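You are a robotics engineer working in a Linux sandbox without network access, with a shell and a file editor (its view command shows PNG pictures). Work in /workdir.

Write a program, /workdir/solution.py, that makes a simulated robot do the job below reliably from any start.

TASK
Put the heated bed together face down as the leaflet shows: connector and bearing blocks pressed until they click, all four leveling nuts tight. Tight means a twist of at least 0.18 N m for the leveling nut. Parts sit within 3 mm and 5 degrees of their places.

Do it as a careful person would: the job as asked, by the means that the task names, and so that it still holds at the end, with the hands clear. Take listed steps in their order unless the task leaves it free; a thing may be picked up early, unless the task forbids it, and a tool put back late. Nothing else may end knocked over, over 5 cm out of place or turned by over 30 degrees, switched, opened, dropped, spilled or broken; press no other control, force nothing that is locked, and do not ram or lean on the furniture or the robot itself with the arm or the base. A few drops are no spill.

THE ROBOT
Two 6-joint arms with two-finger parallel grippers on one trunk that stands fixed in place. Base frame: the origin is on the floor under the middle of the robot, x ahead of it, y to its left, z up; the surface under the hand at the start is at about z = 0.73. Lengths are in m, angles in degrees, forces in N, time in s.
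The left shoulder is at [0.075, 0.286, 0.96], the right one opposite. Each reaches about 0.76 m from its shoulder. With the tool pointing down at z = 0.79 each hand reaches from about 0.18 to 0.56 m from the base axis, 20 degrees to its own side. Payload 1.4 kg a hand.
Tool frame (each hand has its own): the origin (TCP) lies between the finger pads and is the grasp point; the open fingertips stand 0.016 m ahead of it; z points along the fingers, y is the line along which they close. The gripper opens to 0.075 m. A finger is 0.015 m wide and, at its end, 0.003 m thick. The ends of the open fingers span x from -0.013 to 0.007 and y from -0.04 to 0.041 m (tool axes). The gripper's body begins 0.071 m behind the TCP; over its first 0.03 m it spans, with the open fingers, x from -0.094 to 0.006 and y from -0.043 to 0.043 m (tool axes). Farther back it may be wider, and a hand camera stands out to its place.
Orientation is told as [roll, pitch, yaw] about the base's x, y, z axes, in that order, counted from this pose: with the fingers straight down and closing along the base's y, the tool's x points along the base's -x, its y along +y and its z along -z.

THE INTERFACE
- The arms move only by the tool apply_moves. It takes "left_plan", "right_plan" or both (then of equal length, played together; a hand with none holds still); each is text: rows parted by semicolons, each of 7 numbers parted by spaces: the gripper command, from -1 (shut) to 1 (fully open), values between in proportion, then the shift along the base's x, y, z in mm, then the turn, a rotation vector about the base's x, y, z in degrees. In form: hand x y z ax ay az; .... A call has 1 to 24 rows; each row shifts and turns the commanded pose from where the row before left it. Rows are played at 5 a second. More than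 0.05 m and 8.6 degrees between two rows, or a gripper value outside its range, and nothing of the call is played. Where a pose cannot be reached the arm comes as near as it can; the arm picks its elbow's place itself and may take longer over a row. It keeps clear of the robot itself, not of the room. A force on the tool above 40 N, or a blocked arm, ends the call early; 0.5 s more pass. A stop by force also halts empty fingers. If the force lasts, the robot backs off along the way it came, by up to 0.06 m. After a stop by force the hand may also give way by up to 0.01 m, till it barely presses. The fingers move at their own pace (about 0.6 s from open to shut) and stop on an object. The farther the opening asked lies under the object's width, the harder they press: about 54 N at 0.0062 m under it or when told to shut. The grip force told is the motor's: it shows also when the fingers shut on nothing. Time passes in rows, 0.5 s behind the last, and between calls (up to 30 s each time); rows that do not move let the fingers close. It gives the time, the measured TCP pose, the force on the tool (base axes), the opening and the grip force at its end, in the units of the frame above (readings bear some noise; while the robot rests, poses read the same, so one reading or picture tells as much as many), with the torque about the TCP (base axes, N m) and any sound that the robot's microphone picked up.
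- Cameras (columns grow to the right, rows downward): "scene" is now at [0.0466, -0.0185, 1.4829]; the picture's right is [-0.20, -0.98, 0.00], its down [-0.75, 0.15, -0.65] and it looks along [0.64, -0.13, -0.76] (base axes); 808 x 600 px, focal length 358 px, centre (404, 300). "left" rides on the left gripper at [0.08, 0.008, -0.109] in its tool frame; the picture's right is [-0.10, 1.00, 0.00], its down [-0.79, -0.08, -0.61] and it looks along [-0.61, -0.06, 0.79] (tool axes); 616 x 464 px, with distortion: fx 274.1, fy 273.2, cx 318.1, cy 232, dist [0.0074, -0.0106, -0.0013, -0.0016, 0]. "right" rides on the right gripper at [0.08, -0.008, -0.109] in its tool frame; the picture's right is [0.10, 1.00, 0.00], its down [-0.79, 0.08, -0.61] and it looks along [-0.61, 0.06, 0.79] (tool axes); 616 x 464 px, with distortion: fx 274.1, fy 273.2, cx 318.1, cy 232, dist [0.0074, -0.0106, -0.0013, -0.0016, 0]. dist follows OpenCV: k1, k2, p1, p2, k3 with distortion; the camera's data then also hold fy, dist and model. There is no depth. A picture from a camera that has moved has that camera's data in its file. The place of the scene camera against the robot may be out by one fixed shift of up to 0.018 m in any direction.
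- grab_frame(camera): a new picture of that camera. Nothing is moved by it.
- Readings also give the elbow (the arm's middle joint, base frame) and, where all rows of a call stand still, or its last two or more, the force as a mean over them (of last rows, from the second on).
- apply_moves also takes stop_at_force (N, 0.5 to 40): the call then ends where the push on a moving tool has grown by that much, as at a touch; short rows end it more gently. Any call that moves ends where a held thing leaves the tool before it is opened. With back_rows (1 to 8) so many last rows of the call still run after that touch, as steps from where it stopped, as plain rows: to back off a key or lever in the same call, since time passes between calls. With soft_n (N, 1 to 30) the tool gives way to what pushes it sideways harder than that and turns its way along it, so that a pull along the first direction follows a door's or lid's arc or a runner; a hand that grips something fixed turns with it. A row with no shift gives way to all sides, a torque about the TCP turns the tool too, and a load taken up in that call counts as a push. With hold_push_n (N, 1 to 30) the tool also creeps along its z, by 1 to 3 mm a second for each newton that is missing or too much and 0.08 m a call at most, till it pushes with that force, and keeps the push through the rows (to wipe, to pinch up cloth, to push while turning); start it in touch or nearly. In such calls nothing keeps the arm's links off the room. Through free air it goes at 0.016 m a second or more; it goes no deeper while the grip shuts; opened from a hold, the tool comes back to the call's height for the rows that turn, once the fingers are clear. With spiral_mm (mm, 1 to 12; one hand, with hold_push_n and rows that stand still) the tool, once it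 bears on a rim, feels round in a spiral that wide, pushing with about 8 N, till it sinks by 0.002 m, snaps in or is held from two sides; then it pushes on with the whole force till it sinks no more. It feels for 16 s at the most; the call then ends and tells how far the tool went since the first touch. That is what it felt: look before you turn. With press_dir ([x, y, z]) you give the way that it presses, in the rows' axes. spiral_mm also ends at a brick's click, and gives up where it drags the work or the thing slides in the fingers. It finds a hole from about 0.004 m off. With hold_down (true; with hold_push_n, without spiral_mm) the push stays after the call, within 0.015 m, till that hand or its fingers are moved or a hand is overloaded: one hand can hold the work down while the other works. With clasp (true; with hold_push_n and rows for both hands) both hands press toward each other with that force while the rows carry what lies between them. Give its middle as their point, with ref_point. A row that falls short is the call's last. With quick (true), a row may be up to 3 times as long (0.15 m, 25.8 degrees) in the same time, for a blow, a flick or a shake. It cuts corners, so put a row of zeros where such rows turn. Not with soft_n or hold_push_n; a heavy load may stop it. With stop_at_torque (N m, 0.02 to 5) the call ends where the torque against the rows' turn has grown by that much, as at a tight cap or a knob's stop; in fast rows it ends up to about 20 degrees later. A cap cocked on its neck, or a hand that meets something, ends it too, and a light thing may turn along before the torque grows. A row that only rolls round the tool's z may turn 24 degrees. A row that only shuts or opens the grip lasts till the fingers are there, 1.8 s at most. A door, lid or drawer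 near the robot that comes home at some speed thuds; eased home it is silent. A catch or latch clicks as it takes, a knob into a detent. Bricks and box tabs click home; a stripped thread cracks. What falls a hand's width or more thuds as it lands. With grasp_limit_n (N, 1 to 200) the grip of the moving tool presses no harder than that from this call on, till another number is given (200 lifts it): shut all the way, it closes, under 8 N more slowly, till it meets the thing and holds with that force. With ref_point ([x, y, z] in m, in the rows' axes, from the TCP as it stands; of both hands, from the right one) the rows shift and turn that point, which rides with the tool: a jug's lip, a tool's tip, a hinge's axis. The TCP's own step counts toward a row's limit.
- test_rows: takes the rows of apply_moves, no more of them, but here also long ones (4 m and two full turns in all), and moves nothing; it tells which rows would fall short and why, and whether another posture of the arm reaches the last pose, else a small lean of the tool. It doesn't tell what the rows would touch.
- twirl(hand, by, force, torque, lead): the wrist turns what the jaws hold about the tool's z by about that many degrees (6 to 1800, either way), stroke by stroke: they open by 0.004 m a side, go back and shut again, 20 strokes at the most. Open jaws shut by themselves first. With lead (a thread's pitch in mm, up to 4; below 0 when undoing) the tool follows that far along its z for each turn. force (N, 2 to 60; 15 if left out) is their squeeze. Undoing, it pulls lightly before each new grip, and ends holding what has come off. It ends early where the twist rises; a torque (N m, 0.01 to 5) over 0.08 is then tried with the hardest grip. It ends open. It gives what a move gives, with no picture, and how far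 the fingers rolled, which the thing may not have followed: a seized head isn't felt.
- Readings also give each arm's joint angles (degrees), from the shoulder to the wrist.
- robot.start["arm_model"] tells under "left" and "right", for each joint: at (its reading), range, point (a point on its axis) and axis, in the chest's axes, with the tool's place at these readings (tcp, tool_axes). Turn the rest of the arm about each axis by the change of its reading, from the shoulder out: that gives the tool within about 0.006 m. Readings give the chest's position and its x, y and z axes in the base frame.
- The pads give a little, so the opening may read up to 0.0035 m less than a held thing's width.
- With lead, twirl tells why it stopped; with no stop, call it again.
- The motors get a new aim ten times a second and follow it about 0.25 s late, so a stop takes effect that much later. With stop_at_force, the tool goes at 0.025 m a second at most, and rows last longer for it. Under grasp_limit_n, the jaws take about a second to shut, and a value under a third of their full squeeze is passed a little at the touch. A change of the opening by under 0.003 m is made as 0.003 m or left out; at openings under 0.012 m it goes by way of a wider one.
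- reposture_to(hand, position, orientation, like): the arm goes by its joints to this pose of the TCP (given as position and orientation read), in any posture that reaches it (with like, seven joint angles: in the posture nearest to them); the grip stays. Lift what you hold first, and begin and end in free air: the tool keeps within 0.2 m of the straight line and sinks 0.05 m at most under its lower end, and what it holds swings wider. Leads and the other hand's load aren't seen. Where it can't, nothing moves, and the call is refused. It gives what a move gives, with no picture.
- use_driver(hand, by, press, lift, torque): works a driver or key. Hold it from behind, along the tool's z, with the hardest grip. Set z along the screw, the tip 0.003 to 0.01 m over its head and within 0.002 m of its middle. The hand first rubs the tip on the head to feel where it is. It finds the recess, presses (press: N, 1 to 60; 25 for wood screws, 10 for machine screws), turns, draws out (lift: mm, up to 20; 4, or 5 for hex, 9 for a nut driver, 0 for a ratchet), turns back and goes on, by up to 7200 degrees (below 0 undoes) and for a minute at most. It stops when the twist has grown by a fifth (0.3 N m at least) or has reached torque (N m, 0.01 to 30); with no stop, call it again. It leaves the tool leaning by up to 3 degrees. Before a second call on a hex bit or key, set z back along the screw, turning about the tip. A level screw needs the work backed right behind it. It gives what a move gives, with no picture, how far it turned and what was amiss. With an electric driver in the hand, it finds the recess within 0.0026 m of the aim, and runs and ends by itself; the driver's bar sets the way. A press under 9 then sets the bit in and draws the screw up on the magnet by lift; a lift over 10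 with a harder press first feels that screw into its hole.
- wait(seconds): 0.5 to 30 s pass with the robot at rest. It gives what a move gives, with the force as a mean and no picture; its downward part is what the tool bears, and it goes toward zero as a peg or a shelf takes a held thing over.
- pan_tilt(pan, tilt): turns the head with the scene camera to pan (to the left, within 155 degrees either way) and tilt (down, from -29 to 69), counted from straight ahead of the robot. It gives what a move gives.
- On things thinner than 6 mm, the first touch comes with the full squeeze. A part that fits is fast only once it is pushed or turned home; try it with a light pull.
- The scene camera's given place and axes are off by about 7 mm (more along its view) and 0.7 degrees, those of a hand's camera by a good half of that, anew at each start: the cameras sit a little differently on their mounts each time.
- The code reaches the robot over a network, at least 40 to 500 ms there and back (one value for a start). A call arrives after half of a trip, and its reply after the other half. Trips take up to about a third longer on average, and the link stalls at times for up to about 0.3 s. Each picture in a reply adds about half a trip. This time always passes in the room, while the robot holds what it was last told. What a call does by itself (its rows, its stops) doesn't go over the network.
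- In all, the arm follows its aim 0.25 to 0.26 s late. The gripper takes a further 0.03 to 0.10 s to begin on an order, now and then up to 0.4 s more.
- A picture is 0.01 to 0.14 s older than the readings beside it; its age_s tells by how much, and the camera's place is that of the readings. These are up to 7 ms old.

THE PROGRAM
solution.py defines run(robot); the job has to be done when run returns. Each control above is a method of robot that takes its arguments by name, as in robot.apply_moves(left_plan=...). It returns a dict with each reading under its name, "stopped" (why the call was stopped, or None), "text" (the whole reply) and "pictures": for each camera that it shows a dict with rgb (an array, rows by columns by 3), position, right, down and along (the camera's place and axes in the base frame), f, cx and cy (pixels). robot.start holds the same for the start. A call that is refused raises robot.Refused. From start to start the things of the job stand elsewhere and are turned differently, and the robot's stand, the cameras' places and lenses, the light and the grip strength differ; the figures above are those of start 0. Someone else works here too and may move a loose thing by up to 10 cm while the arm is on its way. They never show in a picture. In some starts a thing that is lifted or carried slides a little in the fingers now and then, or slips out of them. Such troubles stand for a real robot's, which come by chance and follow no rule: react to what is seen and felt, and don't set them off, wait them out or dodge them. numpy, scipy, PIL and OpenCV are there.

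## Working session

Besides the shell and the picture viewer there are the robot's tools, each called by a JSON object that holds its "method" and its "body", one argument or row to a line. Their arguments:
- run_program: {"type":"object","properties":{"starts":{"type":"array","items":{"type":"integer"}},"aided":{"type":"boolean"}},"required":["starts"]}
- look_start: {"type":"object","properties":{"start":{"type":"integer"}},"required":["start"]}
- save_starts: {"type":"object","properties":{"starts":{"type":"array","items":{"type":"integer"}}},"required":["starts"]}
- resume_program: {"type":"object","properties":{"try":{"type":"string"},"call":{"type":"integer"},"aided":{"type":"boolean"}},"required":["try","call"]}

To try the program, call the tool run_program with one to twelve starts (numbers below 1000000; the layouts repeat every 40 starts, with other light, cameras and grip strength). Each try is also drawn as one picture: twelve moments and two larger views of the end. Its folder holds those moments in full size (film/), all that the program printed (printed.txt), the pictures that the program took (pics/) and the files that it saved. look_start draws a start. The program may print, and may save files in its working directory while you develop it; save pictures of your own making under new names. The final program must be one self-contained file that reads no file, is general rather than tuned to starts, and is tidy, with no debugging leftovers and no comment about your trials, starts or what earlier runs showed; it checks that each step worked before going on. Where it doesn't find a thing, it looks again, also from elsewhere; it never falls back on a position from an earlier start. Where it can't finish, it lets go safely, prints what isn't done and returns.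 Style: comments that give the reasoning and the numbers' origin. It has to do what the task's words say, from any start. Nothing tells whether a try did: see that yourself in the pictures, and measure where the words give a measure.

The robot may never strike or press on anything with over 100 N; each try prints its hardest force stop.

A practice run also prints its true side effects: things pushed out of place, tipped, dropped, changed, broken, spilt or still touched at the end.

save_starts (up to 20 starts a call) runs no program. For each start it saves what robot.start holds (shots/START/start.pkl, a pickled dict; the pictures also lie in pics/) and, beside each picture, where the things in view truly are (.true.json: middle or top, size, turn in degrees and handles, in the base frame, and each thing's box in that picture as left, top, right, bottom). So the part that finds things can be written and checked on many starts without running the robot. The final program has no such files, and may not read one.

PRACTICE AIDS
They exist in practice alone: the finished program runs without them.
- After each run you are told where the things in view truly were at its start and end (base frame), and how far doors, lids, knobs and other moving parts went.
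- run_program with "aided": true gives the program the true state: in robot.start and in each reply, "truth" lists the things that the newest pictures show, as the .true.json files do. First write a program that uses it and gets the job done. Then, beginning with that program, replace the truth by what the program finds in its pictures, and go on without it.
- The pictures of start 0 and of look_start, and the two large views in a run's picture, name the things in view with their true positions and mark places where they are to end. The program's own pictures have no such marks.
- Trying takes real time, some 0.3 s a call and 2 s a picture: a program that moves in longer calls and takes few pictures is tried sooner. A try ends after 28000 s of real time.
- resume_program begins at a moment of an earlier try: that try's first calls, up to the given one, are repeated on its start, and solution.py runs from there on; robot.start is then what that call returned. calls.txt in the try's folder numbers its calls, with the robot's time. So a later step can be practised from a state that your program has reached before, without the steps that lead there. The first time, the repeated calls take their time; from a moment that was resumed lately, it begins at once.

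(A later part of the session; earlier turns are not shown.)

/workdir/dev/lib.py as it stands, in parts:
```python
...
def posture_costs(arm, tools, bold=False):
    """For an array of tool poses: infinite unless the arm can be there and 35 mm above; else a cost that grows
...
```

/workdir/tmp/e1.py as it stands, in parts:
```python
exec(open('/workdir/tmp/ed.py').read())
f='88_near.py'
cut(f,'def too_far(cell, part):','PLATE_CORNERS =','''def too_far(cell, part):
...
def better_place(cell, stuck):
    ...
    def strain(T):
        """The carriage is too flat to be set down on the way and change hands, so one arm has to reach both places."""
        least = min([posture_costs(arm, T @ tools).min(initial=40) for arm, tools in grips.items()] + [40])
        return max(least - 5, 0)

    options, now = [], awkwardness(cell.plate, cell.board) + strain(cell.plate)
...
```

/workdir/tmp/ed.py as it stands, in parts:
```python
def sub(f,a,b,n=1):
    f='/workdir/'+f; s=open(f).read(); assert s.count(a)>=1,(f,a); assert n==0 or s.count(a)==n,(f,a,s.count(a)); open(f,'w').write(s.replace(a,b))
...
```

```bash
cd /workdir; sed -i "s#^f='88_near.py'#f='src/88_near.py'#" tmp/e1.py; python3 tmp/e1.py || exit 1
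export OMP_NUM_THREADS=1; (UNTIL=0 timeout 550 python3 -u tmp/mock.py $(seq 0 19) > tmp/mk_a.txt 2>&1 &) ; UNTIL=0 timeout 550 python3 -u tmp/mock.py $(seq 20 39) > tmp/mk_b.txt 2>&1; sleep 30; cat tmp/mk_a.txt tmp/mk_b.txt | sed 's/aside:[a-z]*[0-9]*/a/g; s/calls.*cpu/cpu/' | cut -c1-130 | head -50
```

```text
0 a DRAG <1.4 at [ 473. -204.] carr [1.6 1.2]> | 313s cpu 12
1 DRAG <1.0 at [ 455. -153.] carr [0.8 0. ]> | 274s cpu 7
2 a DRAG <1.2 at [ 477. -177.] carr [40.   1.4]> | 310s cpu 12
3 a DRAG <1.6 at [461. 113.] carr [ 0. 40.]> | 330s cpu 12
4 a DRAG <0.6 at [413.  26.] carr [ 0.1 40. ]> | 319s cpu 12
5 a DRAG <0.8 at [422. -97.] carr [0.2 0.1]> | 340s cpu 14
6 a a DRAG <2.1 at [453.   7.] carr [ 0.1 40. ]> | 370s cpu 18
7 a DRAG <0.5 at [423. -43.] carr [ 0.1 40. ]> | 322s cpu 13
8 DRAG <0.6 at [413.  26.] carr [ 0.1 40. ]> | 266s cpu 7
9 (+nut) a a a a DRAG <2.3 at [ 501. -270.] carr [40.   1.4]> | 470s cpu 27
10 a DRAG <0.7 at [412. -42.] carr [0.1 1.7]> | 309s cpu 13
11 a DRAG <1.3 at [ 478. -206.] carr [ 0.9 40. ]> | 323s cpu 12
12 a a DRAG <1.2 at [ 457. -127.] carr [ 0.3 40. ]> | 368s cpu 18
13 (+block) a DRAG <0.9 at [ 441. -122.] carr [0.2 0.4]> | 306s cpu 12
14 a a DRAG <0.3 at [422.  10.] carr [ 0.1 40. ]> | 380s cpu 19
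15 a a a DRAG <4.8 at [ 516. -227.] carr [ 2.3 40. ]> | 425s cpu 22
16 a DRAG <0.8 at [421. -93.] carr [0.2 1.2]> | 329s cpu 12
17 a a DRAG <0.2 at [422.  -2.] carr [ 0.1 40. ]> | 372s cpu 20
18 a a DRAG <0.4 at [426. -16.] carr [0.1 0.9]> | 381s cpu 19
19 a a 
   HIT(-4 row 13/19 at [325.  319.1 816.1] ['take', 'take', 'hover_over']) 
   HIT(-3 row 0/14 at [325.5 320.4 789.7] ['set_down', 'set_down', 'travel']) DRAG <0.3 at [422.  -1.] carr [ 0.1 40. ]> | 364s cp
20 a a DRAG <0.9 at [434. 114.] carr [ 0. 40.]> | 389s cpu 20
21 DRAG <0.4 at [422.  10.] carr [ 0.1 40. ]> | 262s cpu 6
22 a DRAG <0.8 at [442. 114.] carr [ 0. 40.]> | 328s cpu 12
23 a a DRAG <1.2 at [ 475. -176.] carr [ 0.5 40. ]> | 362s cpu 17
24 RAKE (tilt 51 past 22) DRAG <1.4 at [ 413. -120.] carr [ 1. 40.]> | 296s cpu 7
25 a a a 
   LIMIT([-21.  80.  18.  41.  -3.  -3.] ['set_down', 'travel', 'travel', 'glide']) DRAG <1.6 at [451. 143.] carr [ 0. 40.]> | 443
26 a a a a DRAG <1.3 at [ 474. -145.] carr [ 0.8 40. ]> | 467s cpu 30
27 DRAG <0.6 at [422. -53.] carr [0.1 1.9]> | 269s cpu 6
28 a 
   HIT(-4 row 18/22 at [206.7 267.2 774.3] ['take', 'take', 'hover_over']) DRAG <0.6 at [413. -24.] carr [0.1 1.3]> | 323s cpu 12
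29 a DRAG <1.4 at [ 469. -138.] carr [ 0.5 40. ]> | 326s cpu 12
30 a DRAG <0.7 at [414. -45.] carr [0.1 1.3]> | 323s cpu 12
31 a DRAG <0.9 at [442. 123.] carr [ 0.1 40. ]> | 326s cpu 13
32 a a a a DRAG <1.1 at [ 457. -137.] carr [ 0.4 40. ]> | 478s cpu 28
33 a DRAG <0.2 at [432.   1.] carr [ 0.1 40. ]> | 312s cpu 12
34 a DRAG <0.5 at [421. -26.] carr [ 0.1 40. ]> | 308s cpu 12
35 a DRAG <0.7 at [412.  29.] carr [ 0.1 40. ]> | 317s cpu 13
36 (+block) a a DRAG <0.8 at [ 432. -122.] carr [0.2 0.4]> | 364s cpu 19
37 a DRAG <1.0 at [ 435. -133.] carr [0.2 1.6]> | 328s cpu 13
38 a DRAG <0.6 at [422. -22.] carr [ 0.1 40. ]> | 317s cpu 13
39 a DRAG <0.6 at [414. -10.] carr [0.1 1.6]> | 308s cpu 12
```

```bash
cd /workdir; python3 - <<'EOF'
exec(open('/workdir/tmp/ed.py').read())
sub('src/88_near.py','''        least = min([posture_costs(arm, T @ tools).min(initial=40) for arm, tools in grips.items()] + [40])
        return max(least - 5, 0)
''','''        costs = [posture_costs(arm, T @ tools).min(initial=np.inf) for arm, tools in grips.items()]
        return np.clip(3 * (min(costs, default=0) - 1.5), 0, 30)  # up to 1.5 the arm is well within its reach
''')
EOF
export OMP_NUM_THREADS=1; (timeout 550 python3 -u tmp/mock.py 15 9 > tmp/mk_a.txt 2>&1 &) ; timeout 550 python3 -u tmp/mock.py 2 24 > tmp/mk_b.txt 2>&1; sleep 30; cat tmp/mk_a.txt tmp/mk_b.txt | cut -c1-330 | head -30
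```

```text
15 aside:bear2 aside:leve3 aside:leve4 DRAG <6.0 at [ 516. -207.] carr [ 1.7 40. ]> reli~l5 relir3 conn~r13 conn~r8 connr2 shor~l5 shorr2 tallr1 tallr1 tallr4 carrl5 blocr1 blocr1 nutr2 [r22/120] nutr1 
   HIT(-2 row 0/24 at [ 519.9 -180.7  759.5] ['take', 'take', 'hover_over']) [r17/160] nutr1 
   HIT(-1 row 0/21 at [ 520.1 -275.6  768.6] ['take', 'take', 'hover_over']) [r12/180] nutr2 [r12/180] | 2650s calls 1202 pics 263 cpu 59
2 aside:bear2 DRAG <1.2 at [ 477. -177.] carr [40.   1.4]> relir4 conn~r8 connr2 shorr3 tallr1 tallr2 tallr1 carrr5 blocr2 blocr1 nutr1 [r17/180] nutr1 [r12/180] nutr4 [r17/170] nutr1 [r17/170] 
   HIT(-1 row 0/18 at [ 505.3 -226.   771. ] ['<module>', 'run', 'park']) | 2402s calls 1111 pics 250 cpu 39
24 RAKE (tilt 51 past 22) DRAG <1.4 at [ 413. -120.] carr [ 1. 40.]> reli~l7 relir3 conn~r9 connr2 shorl3 tallr2 talll1 talll5 carrl5 blocr1 blocr1 nutr1 [r12/180] nutr1 [r17/180] nutr1 [r17/170] nutr1 [r12/180] | 2448s calls 1126 pics 252 cpu 36
```

```bash
cd /workdir; cat src/80_fitting.py; grep -n -B32 -A3 "TROUBLE the leveling nut does not go on" runs/040_start105/log.txt | cut -c1-170
```

```text
# ---------------------------------------------------------------------------
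# Putting a part on. The holes are at most half a mm wider than their pegs, and
# cameras and pulses are good to about one; the pegs' round tips and a search
# make up the rest.
# ---------------------------------------------------------------------------

# Where to try, in steps along and across the camera's line of sight. A single picture tells least along it.
SEARCH = [(0, 0), (0, 0), (1, 0), (-1, 0), (0.5, 0.8), (0.5, -0.8), (-0.5, 0.8), (-0.5, -0.8), (2, 0), (-2, 0), (0, 0)]


def off_seat(hold, seat, **options):
    """Looks how far the part, which bears on the assembly, is from its seat."""
    hold.cell.gauge.loosen(0.4 * MM, rad(0.2))
    at = difference(hold.look(strained=True, at_plate=True, **options), hold.cell.plate @ seat)
    P('  at', sighted(hold, at), 'read', sighted(hold, difference(hold.pose, hold.cell.plate @ seat))[:3], hold.arm.reading('force'))  #D
    return at


def line_up(hold, entry, within):
    """Brings the part to where the shoulder alone lowers it to the entry, a pose on the plate, by turns looking
    and pulsing. within: the allowed miss across (mm), in lean and in turn (degrees). Gives how high it hangs."""
    cell, arm, within = hold.cell, hold.arm, np.r_[within[0] * MM, rad(within[1:])]
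    short = (cell.plate @ entry)[2, 3] + 5 * MM - hold.pose[2, 3]
    if short > 2 * MM:
        hold.lift(short)
    if arm.adrift:
        arm.anchor(arm.q)
    for attempt in range(7):
        hold.look(slid=not attempt, at_plate=True)
        if hold.view.on_plate is None and attempt > 2:
            raise Trouble("the bed plate is no longer where it was")
        target = cell.plate @ entry
        tool = hold.tool_for(target)
        if not attempt and not hold.suits(tool, Terrain(cell.things())):
            raise Trouble(f"the {hold.kind.name} has shifted too far in the fingers")
        shoulder, gap = arm.levers(hold.point)[:, 1], difference(target, hold.pose)
        miss = shoulder * gap[2] / shoulder[2] - gap
        # After three rounds, anything will do from where the search still has a chance.
        allowed, sunken = (1.3 * within, 0) if attempt < 3 else (within + np.r_[2 * MM, rad([2, 1.5])], 2.5 * MM)
        near = np.array([norm(miss[:2]), norm(miss[3:5]), abs(miss[5])]) < allowed
        if near.all() and -8 * MM < gap[2] < sunken and hold.view.on_plate is not None:
            P('  try', hold.arm.reply['time'], 'looks', attempt + 1, 'miss', sighted(hold, miss), 'height', -gap[2] * 1e3)  #D
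            return -gap[2]
        if attempt in (0, 1, 3, 4) and (not near[1] or norm(gap[:3]) > 25 * MM):
            # A glide strays by up to a centimetre, so it keeps well above the pegs.
            if -gap[2] < 10 * MM:
                hold.lift(gap[2] + 14 * MM)
            straight(arm, hold.tool_for(moved(target, shoulder * 14 * MM / shoulder[2])), 5 * MM)
        arm.aim(tool, hold.point, within, (1.5 * MM, 6 * MM), 7)
    raise Trouble(f"the hand does not get the {hold.kind.name} over its place")


def feel_top(hold, seat, top):
    """For parts that sink only some 4 mm as they go on, which a picture alone does not tell for sure. Sets the part
    on the very top of its pegs, that many mm over its seat, 4.5 mm beside the holes: along the closing line, so
    that it does not swing in the fingers. Gives the height at which it is seen there, to compare later looks with."""
    cell, terrain = hold.cell, Terrain(hold.cell.things())
    closing = cell.plate[:3, :3].T @ unit(hold.arm.tool()[:3, 1] * (1, 1, 0))
    places = [shifted(seat, (aside * closing + top * UP) * MM) for aside in (4.5, -4.5)]
    tools = [hold.tool_for(cell.plate @ T) for T in places]
    costs = np.minimum(posture_costs(hold.arm, np.array(tools)), 9) - 200 * terrain.room(tools, hold.carry.width)
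    for _ in range(2):
        hold.arm.lower(line_up(hold, places[costs.argmin()], (1, 2, 3)) + 8 * MM, hold.point)
        at = off_seat(hold, seat)[:3]
        if hold.view.on_plate and 3 * MM < abs(at @ cell.plate[:3, :3] @ closing) < 6.5 * MM:
            slide = hold.misjudged(at - top * MM * UP, (np.inf, np.inf, 0.5))
            hold.correct(slide)
            hold.felt = True
            return (at + slide)[2] / MM
    return top


def start_on(hold, seat, entry, deep, pitch, within, twist=0):
    """Lowers the part here and there over its seat until it has gone on. All in mm and degrees.
    entry: how high over its seat it meets the peg. deep: how far it has sunk from there once it has found the way.
    pitch: the step of the search. within: as in line_up. twist: of the wobble."""
    arm, entry, deep = hold.arm, entry * MM, deep * MM
    along = hold.cell.plate[:3, :3].T @ unit((hold.pose - arm.camera())[:3, 3] * (1, 1, 0))
    for i, (ahead, aside) in enumerate(np.array(SEARCH) * pitch * MM):
        height = line_up(hold, shifted(seat, ahead * along + aside * np.cross(UP, along) + entry * UP), within)
        command = arm.lower(height + deep + 7 * MM, hold.point)  # presses with 3 to 5 N
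        for size in rad([1.2, 2.5]):
            if hold.pose[2, 3] > (hold.cell.plate @ seat)[2, 3] + entry - deep - 2 * MM:
                arm.wobble(command, size, rad(twist) + size / 2)
        if hold.snapped:
            return
        at = off_seat(hold, seat)[:3]
        slide = hold.misjudged(at, (0.8, 0.8, np.inf))  # supposing that it is on the peg
        if norm(at[:2]) < 5 * MM and at[2] + slide[2] < entry - deep:
            hold.correct(slide)
            return
        if norm(at[:2]) < 5 * MM and i == 0 and not hold.felt and at[2] > entry - 0.7 * deep:
            hold.correct(hold.misjudged(at - entry * UP, (np.inf, np.inf, 1)))
    raise Trouble(f"the {hold.kind.name} does not go on")


def slide_home(hold, seat):
    """Down the stud, 12 mm at a time, and at last 3 mm more than is left, which presses with about 2 N."""
    height = hold.part.pose[2, 3] - (hold.cell.plate @ seat)[2, 3]
    while height > 14 * MM:
        hold.lift(-12 * MM)
        height = min(off_seat(hold, seat, slid=True)[2], height - 6 * MM)
    hold.lift(-height - 3 * MM)


def press(arm, point):
    """Bears straight down at a point of the tool, harder and harder until something is heard. Beyond some 28 N the
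    robot soon takes the arm for blocked and eases off, so the last two pushes are only brief ones."""
    start, earlier = arm.q, len(arm.sounds)
    for force in (10, 16, 22, 28, 34, 41):
        command = start + arm.strain(-force * UP, point)
        going = arm.play([start + arm.strain((3 - force) * UP, point), command, command])
        P('  press', force, going, arm.reading('force'), deg(arm.q - start), arm.sounds[earlier:])  #D
        if arm.sounds[earlier:] or (not going and "blocked" not in arm.reply["stopped"]):
            break
    if going:
        arm.play([arm.q + share * (command - arm.q) for share in (0.6, 0.3, 0)])


def press_in(hold):
    if not hold.snapped:
        press(hold.arm, hold.point)
    return hold.snapped


# The studs' round tips end 31 mm over the plate and bear from about 29.5 mm; the relief's pin and the socket are
# 7 mm high, the carriage's pins 6 mm.

def fit_relief(hold, seat):
    """Onto the stud, then turned about that until the second hole meets its pin."""
    start_on(hold, seat, 29.5, 5, 1.6, (0.6, 2, 1.5))
    start_on(hold, seat, 7, 3, 0, (3, 3, 1.2), 3)
    slide_home(hold, seat)


def fit_spacer(hold, seat):
    start_on(hold, seat, 29.5 - seat[2, 3] / MM, 5, 1.6, (0.6, 2, 30))
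    slide_home(hold, seat)


def fit_carriage(hold, seat):
    start_on(hold, seat, 12, 4, 1.2, (0.6, 1.5, 0.5))
    slide_home(hold, seat)


def fit_block(hold, seat):
    hold.arm.set_opening(0, HARDEST)
    for _ in range(3):
        start_on(hold, seat, feel_top(hold, seat, 6), 2.3, 1, (0.5, 1.5, 1.5), 1)
        if press_in(hold):
            return
        at = off_seat(hold, seat, slid=True)[:3]
        if at[2] < 3 * MM and norm(at[:2]) < 1.5 * MM:
            # It is on its pins, but held so askew that its edge bears on the carriage. Loosened, it rights itself.
            hold.loosen(shifted(seat, START_HEIGHTS[BLOCK] * UP))
            if press_in(hold):
                return
        hold.felt = False  # pressing may have shifted it in the fingers
    raise Trouble("the bearing block does not click")


def fit_connector(hold, seat):
    """The plug (16 x 9) has 0.4 mm to spare in the socket and no chamfer, so set down flat it only rests on the rim.
    Tipped, one corner dips 1 mm into the opening from anywhere within 3 mm. That corner is drawn into the
    socket's, where the plug sinks; then it is set upright and pressed."""
    cell, arm, tries = hold.cell, hold.arm, []
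    arm.set_opening(0, HARDEST)
    terrain = Terrain(cell.things())
    for corner in np.array([(x, y, 0) for x in (-1, 1) for y in (-1, 1)]):
        tipped = pose(rot(rad([-9 * corner[1], 6 * corner[0], 0])), (corner * (5.2, 1.7, 0) + 6 * UP) * MM)
        entry = seat @ tipped @ pose(p=-corner * (8, 4.5, 0) * MM)
        tool = hold.tool_for(cell.plate @ entry)
        if hold.suits(shifted(tool, -4 * MM * UP), terrain):
            tries.append((min(posture_costs(arm, tool[None])[0], 99), entry, seat[:3, :3] @ unit(corner)))
    for _, entry, towards in sorted(tries, key=lambda t: t[0])[:3] * 2:
        arm.lower(line_up(hold, entry, (0.9, 2, 1)) + 4 * MM, hold.point)
        touching, start = off_seat(hold, seat)[2], arm.q
        for side, down in ((2.5, 2), (4.5, 2.5), (3.5, 7)):  # N; the plate begins to slide at about 5 N
            arm.wobble(start + arm.strain(side * cell.plate[:3, :3] @ towards - down * UP, hold.point), 0, rad(2))
            off_seat(hold, seat)  #D
        at = off_seat(hold, seat, slid=True)
        if at[2] < max(touching - 2 * MM, 4 * MM) and norm(at[:2]) < 4 * MM:
            upright = [moved(arm.tool() @ pose(p=hold.point), -t * at * (0, 0, 0, 1, 1, 0)) for t in eased(6)]
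            down = arm.spring(-6 * UP, hold.point)
            arm.glide([arm.reach(T @ pose(p=-hold.point)) + down for T in upright])
            off_seat(hold, seat, slid=True)  #D
            if press_in(hold):
                return
    raise Trouble("the connector does not go in")


def seated(kind, seat):
    """The entry for a part that has just been put on."""
    part = Part(kind, seat)
    part.raised = START_HEIGHTS.get(kind, 0.0)
    return part


def put_on(hold, seat, fit):
    """Carries the part to its seat on the plate, fits it and lets go. Gives its entry among the mounted."""
    cell = hold.cell
    pegs = max(seat[2, 3] + 7 * MM, 31 * MM * (hold.kind is not CONNECTOR))
    hold.travel(hold.tool_for(shifted(cell.plate @ seat, (pegs - seat[2, 3] + 17 * MM) * UP)))
    part = seated(hold.kind, seat)
    try:
        fit(hold, seat)
    except Trouble:
        if not hold.snapped:
            raise
    if hold.snapped:
        part.raised, part.tight = 0.0, True
    cell.mounted.append(part)
    hold.let_go()
    cell.gauge.loosen(1 * MM, rad(0.5))
    return part


def press_home(cell, part):
    """Presses a connector or block that may be sitting loose in its place, with the shut fingertips."""
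    def top():
        return apply(cell.plate @ part.pose, part.kind.shape.corners[:, 2].max() * UP)

    terrain, arm = Terrain(cell.things()), cell.use(cell.nearer_arm(top()))
    axes = [tool_axes(bearing(arm, top()) + a, b) for a in rad(range(-90, 91, 15)) for b in rad(range(0, 31, 6))]
    tools = np.array([pose(R, top() + 4 * MM * UP - R @ TIPS) for R in axes])
    R = axes[(posture_costs(arm, tools) + 9 * (terrain.room(tools, 0) < 2 * MM)).argmin()]
    arm.set_opening(0, HARDEST)
    travel(arm, arm.reach(pose(R, top() + 18 * MM * UP - R @ TIPS)), exact=True)
    if cell.look(arm, at_plate=True).on_plate is None:
        raise Trouble("the bed plate is no longer where it was")
    T = pose(R, top() - R @ TIPS)
    arm.aim(T, TIPS, (1.2 * MM, rad(3), rad(10)), (4 * MM, 9 * MM))
    arm.lower(3 * MM - arm.gap(T, TIPS)[2], TIPS)
    press(arm, TIPS)
    rise(arm, 35 * MM)
    part.raised, part.tight = 0.0, True


def in_place(cell, part, views=()):
    """Whether a mounted part shows at its seat, within the 3 mm and 5 degrees of the task, in one of these
    pictures or else in one of two more."""
    views, kind = list(views), part.kind
    for i in range(len(views) + 2):
        if i == len(views):
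            centre = apply(cell.plate, part.centre)
            views.append(cell.look_at(cell.nearer_arm(centre), centre, views))
        seat = shifted(cell.plate @ part.pose, part.raised * UP)
        sight = Sight(views[i], kind, cell.assembly(but=part))
        T, score = refine([sight], seat, spread((0.5, 0.5, 2), (1.5, 1.5, 2)), reaches=(5, 4, 3, 2, 1.5))
        off = difference(T, seat)
        P('  in place?', kind.name, score, mmdeg(off), views[i].on_plate, truth_gap(cell, Part(kind, seat))); shot(views[i], kind, T, f'in {score:.2f}')  #D
        if views[i].on_plate is not None and score > FITS:
            if norm(off[:3]) < 2.5 * MM and norm(off[3:6 if kind.period else 5]) < rad(4):
                return True
    if all(view.on_plate is None for view in views[-2:]):
        raise Trouble("the bed plate is no longer where it was")
    return False


def has_gone(cell, part, views):
    """Whether pictures show a mounted part's place, but none its colour. This works under the carriage too, where
    few edges show. Up to two pictures are added to views."""
    inside = np.vstack([solid.mean(0) + (solid - solid.mean(0)) * (0.8, 0.8, share)
                        for solid in part.kind.shape.solids for share in (0.7, 0.25)])
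    first, shares = len(views), []
    for i in range(first + 2):
        points = apply(cell.plate @ part.pose, inside)
        if i == len(views):
            views.append(cell.look_at(cell.nearer_arm(points[0]), points, views[first:]))
        view, pixels = views[i], views[i].project(points)
        clear = view.shows(pixels) & ~covered(points, view.eye, cell.assembly(but=part))
        if view.on_plate is not None and clear.sum() >= 12:
            shares.append(sample(view.tint(part.kind), pixels)[clear].mean())
            P('  gone?', part.kind.name, shares[-1], clear.sum(), i, view.on_plate)  #D
            if shares[-1] > 0.25:  # a part that is there has 0.5 to 1
                return False
    return bool(shares)
424-  at [ 1.1  0.7 11.9 -1.5 -0.  -8.1] read [ 1.1  0.3 11.4] [-0.7, 0.3, 6.9]
425-   look 0.82 79  moved [0. 0. 0. 0. 0. 0.] 1 #1162 TRUE-mine [-2.8 -4.3 -3.5] tilt 1 yaw -0
426-   look 0.79 80  moved [0. 0. 0. 0. 0. 0.] 0 #1167 TRUE-mine [-3.3 -3.6 -3.5] tilt 1 yaw -0
427-   look 0.81 80  moved [0. 0. 0. 0. 0. 0.] 0 #1169 TRUE-mine [-3.2 -3.  -4.1] tilt 1 yaw 0
428-   look 0.8 78  moved [0. 0. 0. 0. 0. 0.] 0 #1171 TRUE-mine [-3.7 -3.1 -4. ] tilt 1 yaw -0
429-  try 1912.7 looks 4 miss [ -0.    0.3   0.   -0.9   0.3 -10.7] height 5.17
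430-   look 0.78 74 S moved [0. 0. 0. 0. 0. 0.] 0 #1175 TRUE-mine [-3.3 -3.7 -4. ] tilt 0 yaw 0
431-  at [ -0.8   2.   12.   -1.    0.2 -11.1] read [-0.6  2.  11.1] [-1.5, 0.4, 6.4]
432-   look 0.76 78  moved [0. 0. 0. 0. 0. 0.] 1 #1177 TRUE-mine [-3.3 -3.  -3.1] tilt 0 yaw 0
433-   look 0.79 82  moved [0. 0. 0. 0. 0. 0.] 0 #1185 TRUE-mine [-3.3 -3.2 -3.4] tilt 1 yaw 0
434-   look 0.77 83  moved [0. 0. 0. 0. 0. 0.] 0 #1190 TRUE-mine [-2.4 -4.3 -3.7] tilt 1 yaw -0
435-   look 0.76 80  moved [0. 0. 0. 0. 0. 0.] 0 #1192 TRUE-mine [-2.4 -4.5 -3.7] tilt 1 yaw -0
436-  try 1940.5 looks 4 miss [-0.1  0.3  0.   0.3 -0.4 -1.8] height 2.9
437-   look 0.76 72 S moved [0. 0. 0. 0. 0. 0.] 0 #1196 TRUE-mine [-2.  -4.6 -4.3] tilt 1 yaw -0
438-  at [-0.5 -0.1 12.3  0.3 -0.6 -2. ] read [-0.4 -0.4 11. ] [-0.8, 0.9, 7.6]
439-   look 0.78 75  moved [ 0.  -0.   0.5 -0.  -0.  -0. ] 1 #1198 TRUE-mine [-2.8 -3.3 -4.2] tilt 1 yaw -0
440-   look 0.75 80  moved [0. 0. 0. 0. 0. 0.] 0 #1202 TRUE-mine [-3.  -4.  -3.6] tilt 2 yaw -0
441-  try 1956.8 looks 2 miss [-0.  -0.3  0.   0.1 -1.5 -4.8] height 5.8
442-   look 0.73 82 S moved [0. 0. 0. 0. 0. 0.] 0 #1206 TRUE-mine [-2.7 -4.5 -4.6] tilt 1 yaw -0
443-  at [ 3.5  1.  12.6 -0.2 -1.5 -4.9] read [ 3.9  0.8 11.6] [-1.4, 1.1, 8.8]
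444-   look 0.7 79  moved [0. 0. 0. 0. 0. 0.] 1 #1208 TRUE-mine [-2.4 -4.4 -4. ] tilt 1 yaw -0
445-   look 0.83 78  moved [0. 0. 0. 0. 0. 0.] 0 #1212 TRUE-mine [-2.1 -4.1 -3.8] tilt 1 yaw 0
446-   look 0.81 77  moved [0. 0. 0. 0. 0. 0.] 0 #1214 TRUE-mine [-2.5 -4.4 -4. ] tilt 1 yaw -0
447-  try 1973.5 looks 3 miss [ 0.3 -0.3  0.  -1.5 -0.6 -4.8] height 2.12
448-   look 0.84 73 S moved [0. 0. 0. 0. 0. 0.] 0 #1218 TRUE-mine [-2.1 -3.4 -3.9] tilt 0 yaw 0
449-  at [-4.   0.3  8.9 -1.8 -0.5 -5.3] read [-4.2 -0.1  7.8] [-1.0, -0.2, 5.9]
450-   look 0.87 81  moved [0. 0. 0. 0. 0. 0.] 1 #1220 TRUE-mine [-2.3 -4.1 -3.5] tilt 0 yaw 0
451-   look 0.85 81  moved [-0.4 -0.1  0.2 -0.1  2.9 -0. ] 0 #1226 TRUE-mine [-1.5 -4.8 -4.2] tilt 1 yaw -0
452-   look 0.86 78  moved [0. 0. 0. 0. 0. 0.] 0 #1231 TRUE-mine [-1.1 -4.5 -3.1] tilt 2 yaw 0
453-  try 1997.4 looks 3 miss [-0.2  0.2  0.  -0.4  0.9 -0.5] height 2.28
454-   look 0.86 76 S moved [0. 0. 0. 0. 0. 0.] 0 #1235 TRUE-mine [-0.9 -3.4 -3. ] tilt 1 yaw -0
455-  at [ 0.2  1.  12.  -0.6  0.7 -0.6] read [ 0.2  0.8 11.2] [-2.4, 1.0, 6.8]
456:TROUBLE the leveling nut does not go on 2006.5 assemble do mount put_on fit_nut start_on
457-   look 0.82 0  moved [-0.1  0.1  0.2 -0.   0.8 -0. ] 1 #1240 TRUE-mine [ 4.8  0.4 -1. ] tilt 30 yaw 0
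458-  set [ 1.6 -0.9  2.5  0.2 20.5 -0.4]
459-alikes [140.9  67.4] [74.9 67.4]
```

```bash
cd /workdir; sed -n 372,424p runs/040_start105/log.txt | grep -v "look" | cut -c1-170;  sed -n 372,424p runs/040_start105/log.txt | grep "look" | cut -c1-120 | sed -n 1,12p; sed -n 459,490p runs/040_start105/log.txt | cut -c1-150; cat src/85_nuts.py; cat tmp/mk_a.txt | tail -3 | cut -c1-300
```

```text
  nut 1676.5 0.74 133 [-0.1  0.2  0.9 -0.6  0.7 -0. ] gap [-2.9  3.1 -4.6] #1007 TRUE-mine [-0. -0.  1.] tilt 0 yaw -0
  stroke True 0.71 [-4.0, 2.1, -0.3] [-0.01, 0.03, 0.06]
  nut 1699.3 0.73 129 [-0.4  0.   0.3 -1.   0.8 -0. ] gap [-1.7  0.9 -4.2] #1016 TRUE-mine [ 0. -0.  1.] tilt 0 yaw -0
TEXT #1021 1710.0 apply_moves ['stopped in row 23 (left hand): the torque grew by the amount asked; the commanded pose is now the measured one']
  stroke False 24.78 [0.7, -0.3, -0.1] [0.02, 0.02, -0.26]
  nut 1722.7 0.73 118 [ 0.   0.2 -0.  -0.7  0.7 -0. ] gap [  3.5   0.5 -14.5] #1028 TRUE-mine [-0.  0.  0.] tilt 0 yaw -0
  nut 1734.5 0.61 128 [ 0.  -0.1  0.6 -0.7  0.7 -0. ] gap [-0.7 -1.4  0.4] #1039 TRUE-mine [0. 0. 0.] tilt 0 yaw -0
  twist 8.0 -5.09 [0.7, -1.2, 12.2] [-0.03, -0.07, 0.39] 0.06
  twist 10.0 -7.33 [1.7, -1.6, 13.5] [0.06, -0.06, 0.39] 0.06
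SAVED c11_1048 call 1048 cpu 108.83
===== 1746.0 leveling nut final cost 2.05 left from [ 375.4 -162.3  746.9] 48.4 to [393.5  83.9 773.8] 0.0 tilts 48.4 0.0 [ 0.   0.  16.7] 38.0 [-38.  42.  92.  46.  -0. 
  take leveling nut 0.39 [-8.3  2.3 -1.2  0.  -0.   1.7] 0 open 65.6 #1052 TRUE-mine [ 2.6  0.5 -1.6] tilt 36 yaw -0
  take leveling nut 0.34 [-5.3 -3.4 -2.6 -0.  -0.  -7. ] 0 open 65.6 #1077 TRUE-mine [7.8 3.4 1. ] tilt 36 yaw -0
  shut 36.6 38.0 31.5
  at [ 1.7 -3.1 12.3 -0.  -0.3  0.2] read [ 1.7 -3.9 10.5] [-3.2, 2.1, 7.4]
   depth fix [-1.  -3.  -2.4]
  at [ 0.4  1.4 12.5  0.3 -0.1 -0.8] read [ 0.3  0.6 11.1] [0.0, 0.3, 8.5]
  at [ 0.4  2.  12.5  0.3  0.1 -4.8] read [ 0.4  1.4 11.3] [-1.8, 0.6, 7.3]
  at [ 2.   1.3 12.4  0.1 -0.4 -7.3] read [ 2.6  0.9 11.1] [-3.1, 1.4, 7.8]
  at [-0.   0.5 12.2 -0.6  0.4 -6.7] read [-0.4  0.  11.1] [-0.9, 1.5, 8.2]
  at [ 1.2  2.5 12.1 -0.5  0.2 -9.3] read [ 1.2  2.3 11.2] [-0.7, 1.7, 6.5]
  at [ 1.1  0.7 11.9 -1.5 -0.  -8.1] read [ 1.1  0.3 11.4] [-0.7, 0.3, 6.9]
   look 0.48 0  moved [ 1.8  0.1 -0.  -0.   0.  -0.2] 0 #1084 TRUE-mine [5.8 1.5 0.9] tilt 35 yaw 0
   look 0.75 77  moved [-2.4  0.   3.8 -1.2 18.4  0.1] 7 #1089 TRUE-mine [-1.9 -4.2 -8.8] tilt 13 yaw 0
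   look 0.63 74  moved [0. 0. 0. 0. 0. 0.] 0 #1094 TRUE-mine [-2.2 -7.4 -6. ] tilt 2 yaw 0
  try 1803.1 looks 2 miss [ 1.2 -0.3  0.  -0.2 -0.2  0.5] height 3.0
   look 0.62 80 S moved [0. 0. 0. 0. 0. 0.] 0 #1096 TRUE-mine [-2.6 -7.3 -6.3] tilt 2 yaw -0
   look 0.86 79  moved [0. 0. 0. 0. 0. 0.] 1 #1098 TRUE-mine [-1.6 -3.7 -4.3] tilt 2 yaw -0
   look 0.85 82  moved [0. 0. 0. 0. 0. 0.] 0 #1105 TRUE-mine [-1.6 -4.3 -3.2] tilt 3 yaw -0
   look 0.82 80  moved [0. 0. 0. 0. 0. 0.] 0 #1107 TRUE-mine [-1.5 -4.  -3.5] tilt 3 yaw -0
  try 1817.3 looks 3 miss [ 0.  -0.1  0.   0.5 -0.  -0.6] height 4.63
   look 0.85 82 S moved [0. 0. 0. 0. 0. 0.] 0 #1111 TRUE-mine [-2.2 -4.2 -3.5] tilt 2 yaw -0
   look 0.81 78  moved [0. 0. 0. 0. 0. 0.] 1 #1113 TRUE-mine [-2.4 -3.9 -3.5] tilt 2 yaw -0
   look 0.83 80  moved [0. 0. 0. 0. 0. 0.] 0 #1117 TRUE-mine [-2.6 -3.4 -3.8] tilt 2 yaw 0
alikes [140.9  67.4] [74.9 67.4]
examine leveling nut False 0.75 [ 378.8 -163.2  750.8] [ 386.4 -165.1  748.2] tilt 0.0 #1254 TRUE-mine [-1.5  1.2 -0.2] tilt 0 yaw -0
  in place? carriage 0.89 [-0.4  0.2 -0.  -0.2  0.3  0.2] 137 #1262 TRUE-mine [-1.   1.   0.2] tilt 0 yaw 0
spots leveling nut [(0.93, 635, -175), (0.93, 388, -165), (0.43, 595, 572), (0.32, 573, 582), (0.25, 490, 65), (0.22, 413, -340)]
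SAVED c11_1275 call 1275 cpu 141.48
===== 2080.7 leveling nut final cost 1.23 right from [ 386.4 -165.1  748.2] 0.0 to [393.9  82.3 773.8] 0.0 tilts 18.0 18.0 [-3.6  0.  18.6] 38.0 [50. 
  take leveling nut 0.72 [ 1.4  2.8  0.1 -0.   0.  -0.1] 71 open 66.2 #1279 TRUE-mine [-3.2 -1.3 -0.3] tilt 0 yaw -0
  take leveling nut 0.66 [ 0.8 -2.1 -0.1  0.  -0.  -0. ] 63 open 66.2 #1282 TRUE-mine [-3.8  0.9 -0.3] tilt 0 yaw -0
  shut 36.6 38.0 33.2
   look 0.68 75  moved [ 0.5 -0.1  0.   0.   0.  -0. ] 0 #1287 TRUE-mine [-3.3 -0.  -0.2] tilt 0 yaw 0
   look 0.68 145  moved [0. 0. 0. 0. 0. 0.] 1 #1291 TRUE-mine [-1.8 -0.2  0.6] tilt 1 yaw 0
   look 0.6 127  moved [0. 0. 0. 0. 0. 0.] 0 #1293 TRUE-mine [-3.1  1.  -0.2] tilt 2 yaw 0
   look 0.59 135  moved [0. 0. 0. 0. 0. 0.] 0 #1296 TRUE-mine [-2.   0.2  1. ] tilt 2 yaw -0
  try 2107.6 looks 3 miss [ 0.2 -0.1  0.  -1.3  0.8 -0.5] height 3.03
   look 0.62 121 S moved [0. 0. 0. 0. 0. 0.] 0 #1298 TRUE-mine [-2.2  0.1  1.2] tilt 2 yaw -0
  at [-0.1 -4.6  7.8 -1.4  1.  -0.5] read [-0.6 -4.7  7. ] [-1.1, -1.5, 5.3]
   depth fix [-0.8 -0.8  0.9]
   look 0.58 140  moved [0. 0. 0. 0. 0. 0.] 1 #1300 TRUE-mine [-1.   0.9 -0.1] tilt 2 yaw -0
   look 0.67 137  moved [ 0.   0.3  0.4  0.   0.1 -0. ] 0 #1308 TRUE-mine [-0.7  0.2  0.3] tilt 1 yaw 0
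   look 0.65 130  moved [0. 0. 0. 0. 0. 0.] 0 #1315 TRUE-mine [-0.5  0.6 -0. ] tilt 0 yaw 0
  try 2129.6 looks 3 miss [-0.2  0.5  0.   0.1  1.4 -3.3] height 4.27
   look 0.63 121 S moved [0. 0. 0. 0. 0. 0.] 0 #1319 TRUE-mine [-0.2 -0.3 -0.4] tilt 0 yaw -0
  at [ 0.2  0.1  5.4  0.1  1.7 -3.8] read [-0.3  0.5  5.2] [-0.9, -1.7, 2.2]
   depth fix [-0. -0.  0.]
  spanner left 2.5 tilt 12.0 az 90.0 -90.0
  nut 2157.1 0.68 126 [ 0.  -0.4  5.7 -1.1  0.5  0. ] gap [-1.6 -1.2 -8.8] #1327 TRUE-mine [ 0. -0.  5.] tilt 0 yaw 0
  nut 2169.2 0.64 99 [ 0.  -0.1  5.5 -0.9  0.6  0. ] gap [ 1.9 -2.4  3.2] #1338 TRUE-mine [ 0. -0.  5.] tilt 0 yaw 0
  stroke True 0.75 [-3.2, 1.9, -0.6] [0.04, -0.01, 0.06]
  nut 2195.3 0.69 113 [ 0.1 -0.3  5.2 -1.   0.3  0. ] gap [-1.6  3.5 -3.3] #1351 TRUE-mine [1. 0. 5.] tilt 0 yaw 0
  stroke True 0.36 [-3.9, 1.8, -0.3] [0.06, -0.04, 0.05]
  nut 2223.5 0.69 120 [ 0.1 -0.4  5.  -1.1  0.3 -0. ] gap [-3.9  3.3 -2.7] #1364 TRUE-mine [ 0.9 -1.   4. ] tilt 0 yaw 0
  stroke True 0.58 [-1.5, 0.9, -0.2] [0.12, 0.12, 0.07]


# ---------------------------------------------------------------------------
# The nuts: six turns of 0.8 mm, then tight. The tool's roll axis passes 44 mm
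# beside the fingertips, so a turn of the upright hand takes the whole arm along,
# whose friction drags the plate about. Tilted by 15 degrees, the wrist stays over
# the nut, and only its soft joints move.
# ---------------------------------------------------------------------------

NUT_WIDTH, STROKE_OPENING, THREAD_LENGTH = 38 * MM, 48 * MM, START_HEIGHTS[NUT]
TIGHT = 0.30  # N m over the wrist's own friction; the task asks 0.18, and the reading is good to about 0.05


def turn_about(arm, centre, angle, drop, **options):
    """Turns the tool about the vertical through the centre, lowering it at once by drop, as far as the arm
    reaches. False if it was stopped."""
    start, way = arm.tool(), [arm.q]
    for t in eased(int(abs(angle) / rad(6.7)) + 1):
        q = arm.solve(shifted(turned(start, rot_z(angle * t), centre), -drop * min(1, 4 * t) * UP), -RESERVE)
        if q is None:
            break
        way.append(q)
    return arm.glide(way[1:] or way, **options)


def fit_nut(hold, seat):
    """Onto the stud's tip, and a first turn in the grip that carried it, so that it stays when that opens."""
    start_on(hold, seat, feel_top(hold, seat, 9), 2.7, 1.6, (0.6, 1.5, 30))
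    arm, centre = hold.arm, (hold.cell.plate @ seat)[:3, 3]
    turns = -rad(np.arange(0, 46, 5))
    rooms = Terrain(hold.cell.things()).room([turned(arm.tool(), rot_z(a), centre) for a in turns], NUT_WIDTH)
    turn_about(arm, centre, turns[max(np.cumprod(rooms > MM).sum() - 1, 0)], 3 * MM)


class Spanner:
    """A hand that works a mounted nut by strokes, each from the azimuth first down to last."""

    def __init__(self, cell, nut):
        self.cell, self.nut, self.terrain = cell, nut, Terrain(cell.things())
        best = (np.inf,)
        for arm, tilt in itertools.product(cell.arms.values(), rad([12, 17, 22, 27, 33])):
            azimuths = bearing(arm, self.seat) + rad(np.arange(-150, 151, 5))
            tools = np.array([self.tool(azimuth, tilt, 0) for azimuth in azimuths])
            room = self.terrain.room(tools, STROKE_OPENING)
            costs = np.where(room > 1.5 * MM, posture_costs(arm, tools) + 2 * np.exp(-room / (3 * MM)), np.inf)
            for last, n in itertools.product(range(len(costs)), range(6, 38, 2)):
                if last + n < len(costs):
                    cost = costs[last:last + n + 1].max() + 60 / n + ((tilt - rad(16)) / rad(12)) ** 2
                    best = min(best, (cost, arm, tilt, azimuths[last + n], azimuths[last]), key=lambda b: b[0])
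        if not np.isfinite(best[0]):
            raise Trouble("no hand has room to turn the leveling nut")
        _, self.arm, self.tilt, self.first, self.last = best
        self.friction = []  # the twist that was read at the ends of free strokes
        P('  spanner', self.arm.side, best[0], 'tilt', deg(self.tilt), 'az', deg(self.first - bearing(self.arm, self.seat)), deg(self.last - bearing(self.arm, self.seat)))  #D

    @property
    def seat(self):
        return apply(self.cell.plate, self.nut.pose[:3, 3])

    def tool(self, azimuth, tilt=None, height=None):
        """The fingertips reach 3.5 mm past the middle of the nut's rim, and a little less far the more the hand is
        tilted, which keeps their corners off the carriage."""
        tilt, height = tilt or self.tilt, self.nut.raised if height is None else height
        R = tool_axes(azimuth, tilt)
        return pose(R, self.seat + (height + 7.7 * MM + max(tilt - rad(17), 0) * 8 * MM) * UP - 12.5 * MM * R[:, 2])

    def azimuth(self):
        ahead = heading(self.arm.tool() @ pose(POINTING_DOWN))
        middle = (self.first + self.last) / 2
        return middle + (ahead - middle + np.pi) % (2 * np.pi) - np.pi

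    def look(self):
        """Measures the plate, which a stroke may have pushed, and how high the nut still is."""
        cell, nut = self.cell, self.nut
        cell.gauge.loosen(1.5 * MM, rad(1.5))
        view = cell.look(self.arm, at_plate=True)
        seat = cell.plate @ nut.pose
        sight = Sight(view, NUT, cell.assembly(but=nut))
        expected = shifted(seat, nut.raised * UP)
        T, score = refine([sight], expected, spread((0.3, 0.3, 1), 0.5), reaches=(6, 4, 3, 2, 1.5))
        P('  nut', self.arm.reply['time'], score, view.on_plate, mmdeg(difference(T, seat)), 'gap', mmdeg(self.arm.gap(self.tool(self.azimuth()), TCP))[:3], truth_gap(cell, Part(NUT, seat))); shot(view, NUT, T, f'{score:.2f} {view.on_plate}')  #D
        if score < (0.25 if view.on_plate else 0.5):
            raise Trouble("the leveling nut or the plate is not where it should be")
        nut.raised = float(np.clip(T[2, 3] - seat[2, 3], 0, THREAD_LENGTH + MM))

    def approach(self, azimuth):
        self.cell.use(self.arm).set_opening(STROKE_OPENING, 12)
        hover_over(self.arm, self.terrain, self.tool(azimuth), STROKE_OPENING, 14 * MM)
        self.look()
        descend(self.arm, self.tool(azimuth), 4 * MM)

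    def grip_at(self, azimuth, squeeze):
        """Goes round the nut with open fingers, and takes hold of it."""
        arm, start = self.arm, self.azimuth()
        arm.anchor(arm.q)  # long turns leave the robot's command a few tenths of a mm off each time
        shares = eased(int(abs(azimuth - start) / rad(7)) + 1)
        arm.glide([arm.reach(self.tool(start + (azimuth - start) * t)) for t in shares])
        self.look()
        arm.aim(self.tool(azimuth), TCP, (2 * MM, rad(3), rad(15)), (-1 * MM, 1.5 * MM), 4)
        arm.set_opening(0, squeeze)
        if not grips_it(arm, NUT_WIDTH):
            raise Trouble("the fingers did not get hold of the leveling nut")

    def stroke(self):
        """Turns the nut on in a light grip. False if it met resistance."""
        arm = self.arm
        self.grip_at(self.first, 12)
        free = turn_about(arm, self.seat, self.last - self.azimuth(), 1.5 * MM, stop_at_torque=0.12)
        P('  stroke', free, deg(self.azimuth() - self.last), arm.reading('force'), arm.reading('wrist_torque'))  #D
        if free:
            self.friction.append(arm.reading("wrist_torque")[2])
        arm.set_opening(STROKE_OPENING)
        return free

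    def undo(self):
        """A stroke the other way, for a nut that has begun askew."""
        self.grip_at(self.last, FIRM)
        turn_about(self.arm, self.seat, self.first - self.azimuth(), 0)
        self.arm.set_opening(STROKE_OPENING)

    def tighten(self):
        """Turns on, bearing down with 10 N so that the plate does not turn along, until the twist is enough.
        That rises by about 0.012 N m a degree, and no step goes over half the way. False if the stroke ends first."""
        arm, friction = self.arm, np.clip(np.median(self.friction or [0.1]), 0.04, 0.12)
        self.look()
        settle(arm, self.tool(self.azimuth()))
        arm.set_opening(0, FIRM)
        start, angle, tight = arm.tool(), rad(8), 0
        down, end = arm.strain(-10 * UP, apply(inverse(start), self.seat)), self.azimuth() - self.last + rad(10)
        while tight < 2 and angle < end:  # a single reading may be noise
            q = arm.solve(turned(start, rot_z(-angle), self.seat), -RESERVE)
            if q is None or not arm.play([q + down] * 2) or not grips_it(arm, NUT_WIDTH):
                break
            P('  twist', deg(angle), deg(difference(arm.tool(), start)[5]), arm.reading('force'), arm.reading('wrist_torque'), friction)  #D
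            lacking = friction + TIGHT - arm.reading("wrist_torque")[2]
            tight += lacking < 0
            angle += rad(np.clip(lacking / 0.03, 2, 8))
        arm.play([arm.q + down / 2, arm.q])
        arm.set_opening(STROKE_OPENING, 12)
        return tight == 2


def screw_down(cell, nut):
    spanner, binds = Spanner(cell, nut), 0
    spanner.approach(spanner.first)
    for _ in range(int(12 * 2 * np.pi / (spanner.first - spanner.last))):  # twice the turns that the thread takes
        if spanner.stroke():
            binds = 0
            continue
        binds += 1
        rise(spanner.arm, 20 * MM)
        spanner.approach(spanner.first)
        if nut.raised < THREAD_LENGTH / 2 and spanner.tighten():
            nut.raised, nut.tight = 0.0, True
            rise(spanner.arm, 35 * MM)
            cell.gauge.loosen(2 * MM, rad(2))
            return
        if nut.raised > THREAD_LENGTH / 2 and binds % 3 == 0:
            spanner.undo()
            spanner.undo()
    raise Trouble("the leveling nut does not get tight")
15 aside:bear2 aside:leve3 aside:leve4 DRAG <6.0 at [ 516. -207.] carr [ 1.7 40. ]> reli~l5 relir3 conn~r13 conn~r8 connr2 shor~l5 shorr2 tallr1 tallr1 tallr4 carrl5 blocr1 blocr1 nutr2 [r22/120] nutr1 
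   HIT(-2 row 0/24 at [ 519.9 -180.7  759.5] ['take', 'take', 'hover_over']) [r17/160] nutr1 
   HIT(-1 row 0/21 at [ 520.1 -275.6  768.6] ['take', 'take', 'hover_over']) [r12/180] nutr2 [r12/180] | 2650s calls 1202 pics 263 cpu 59
```

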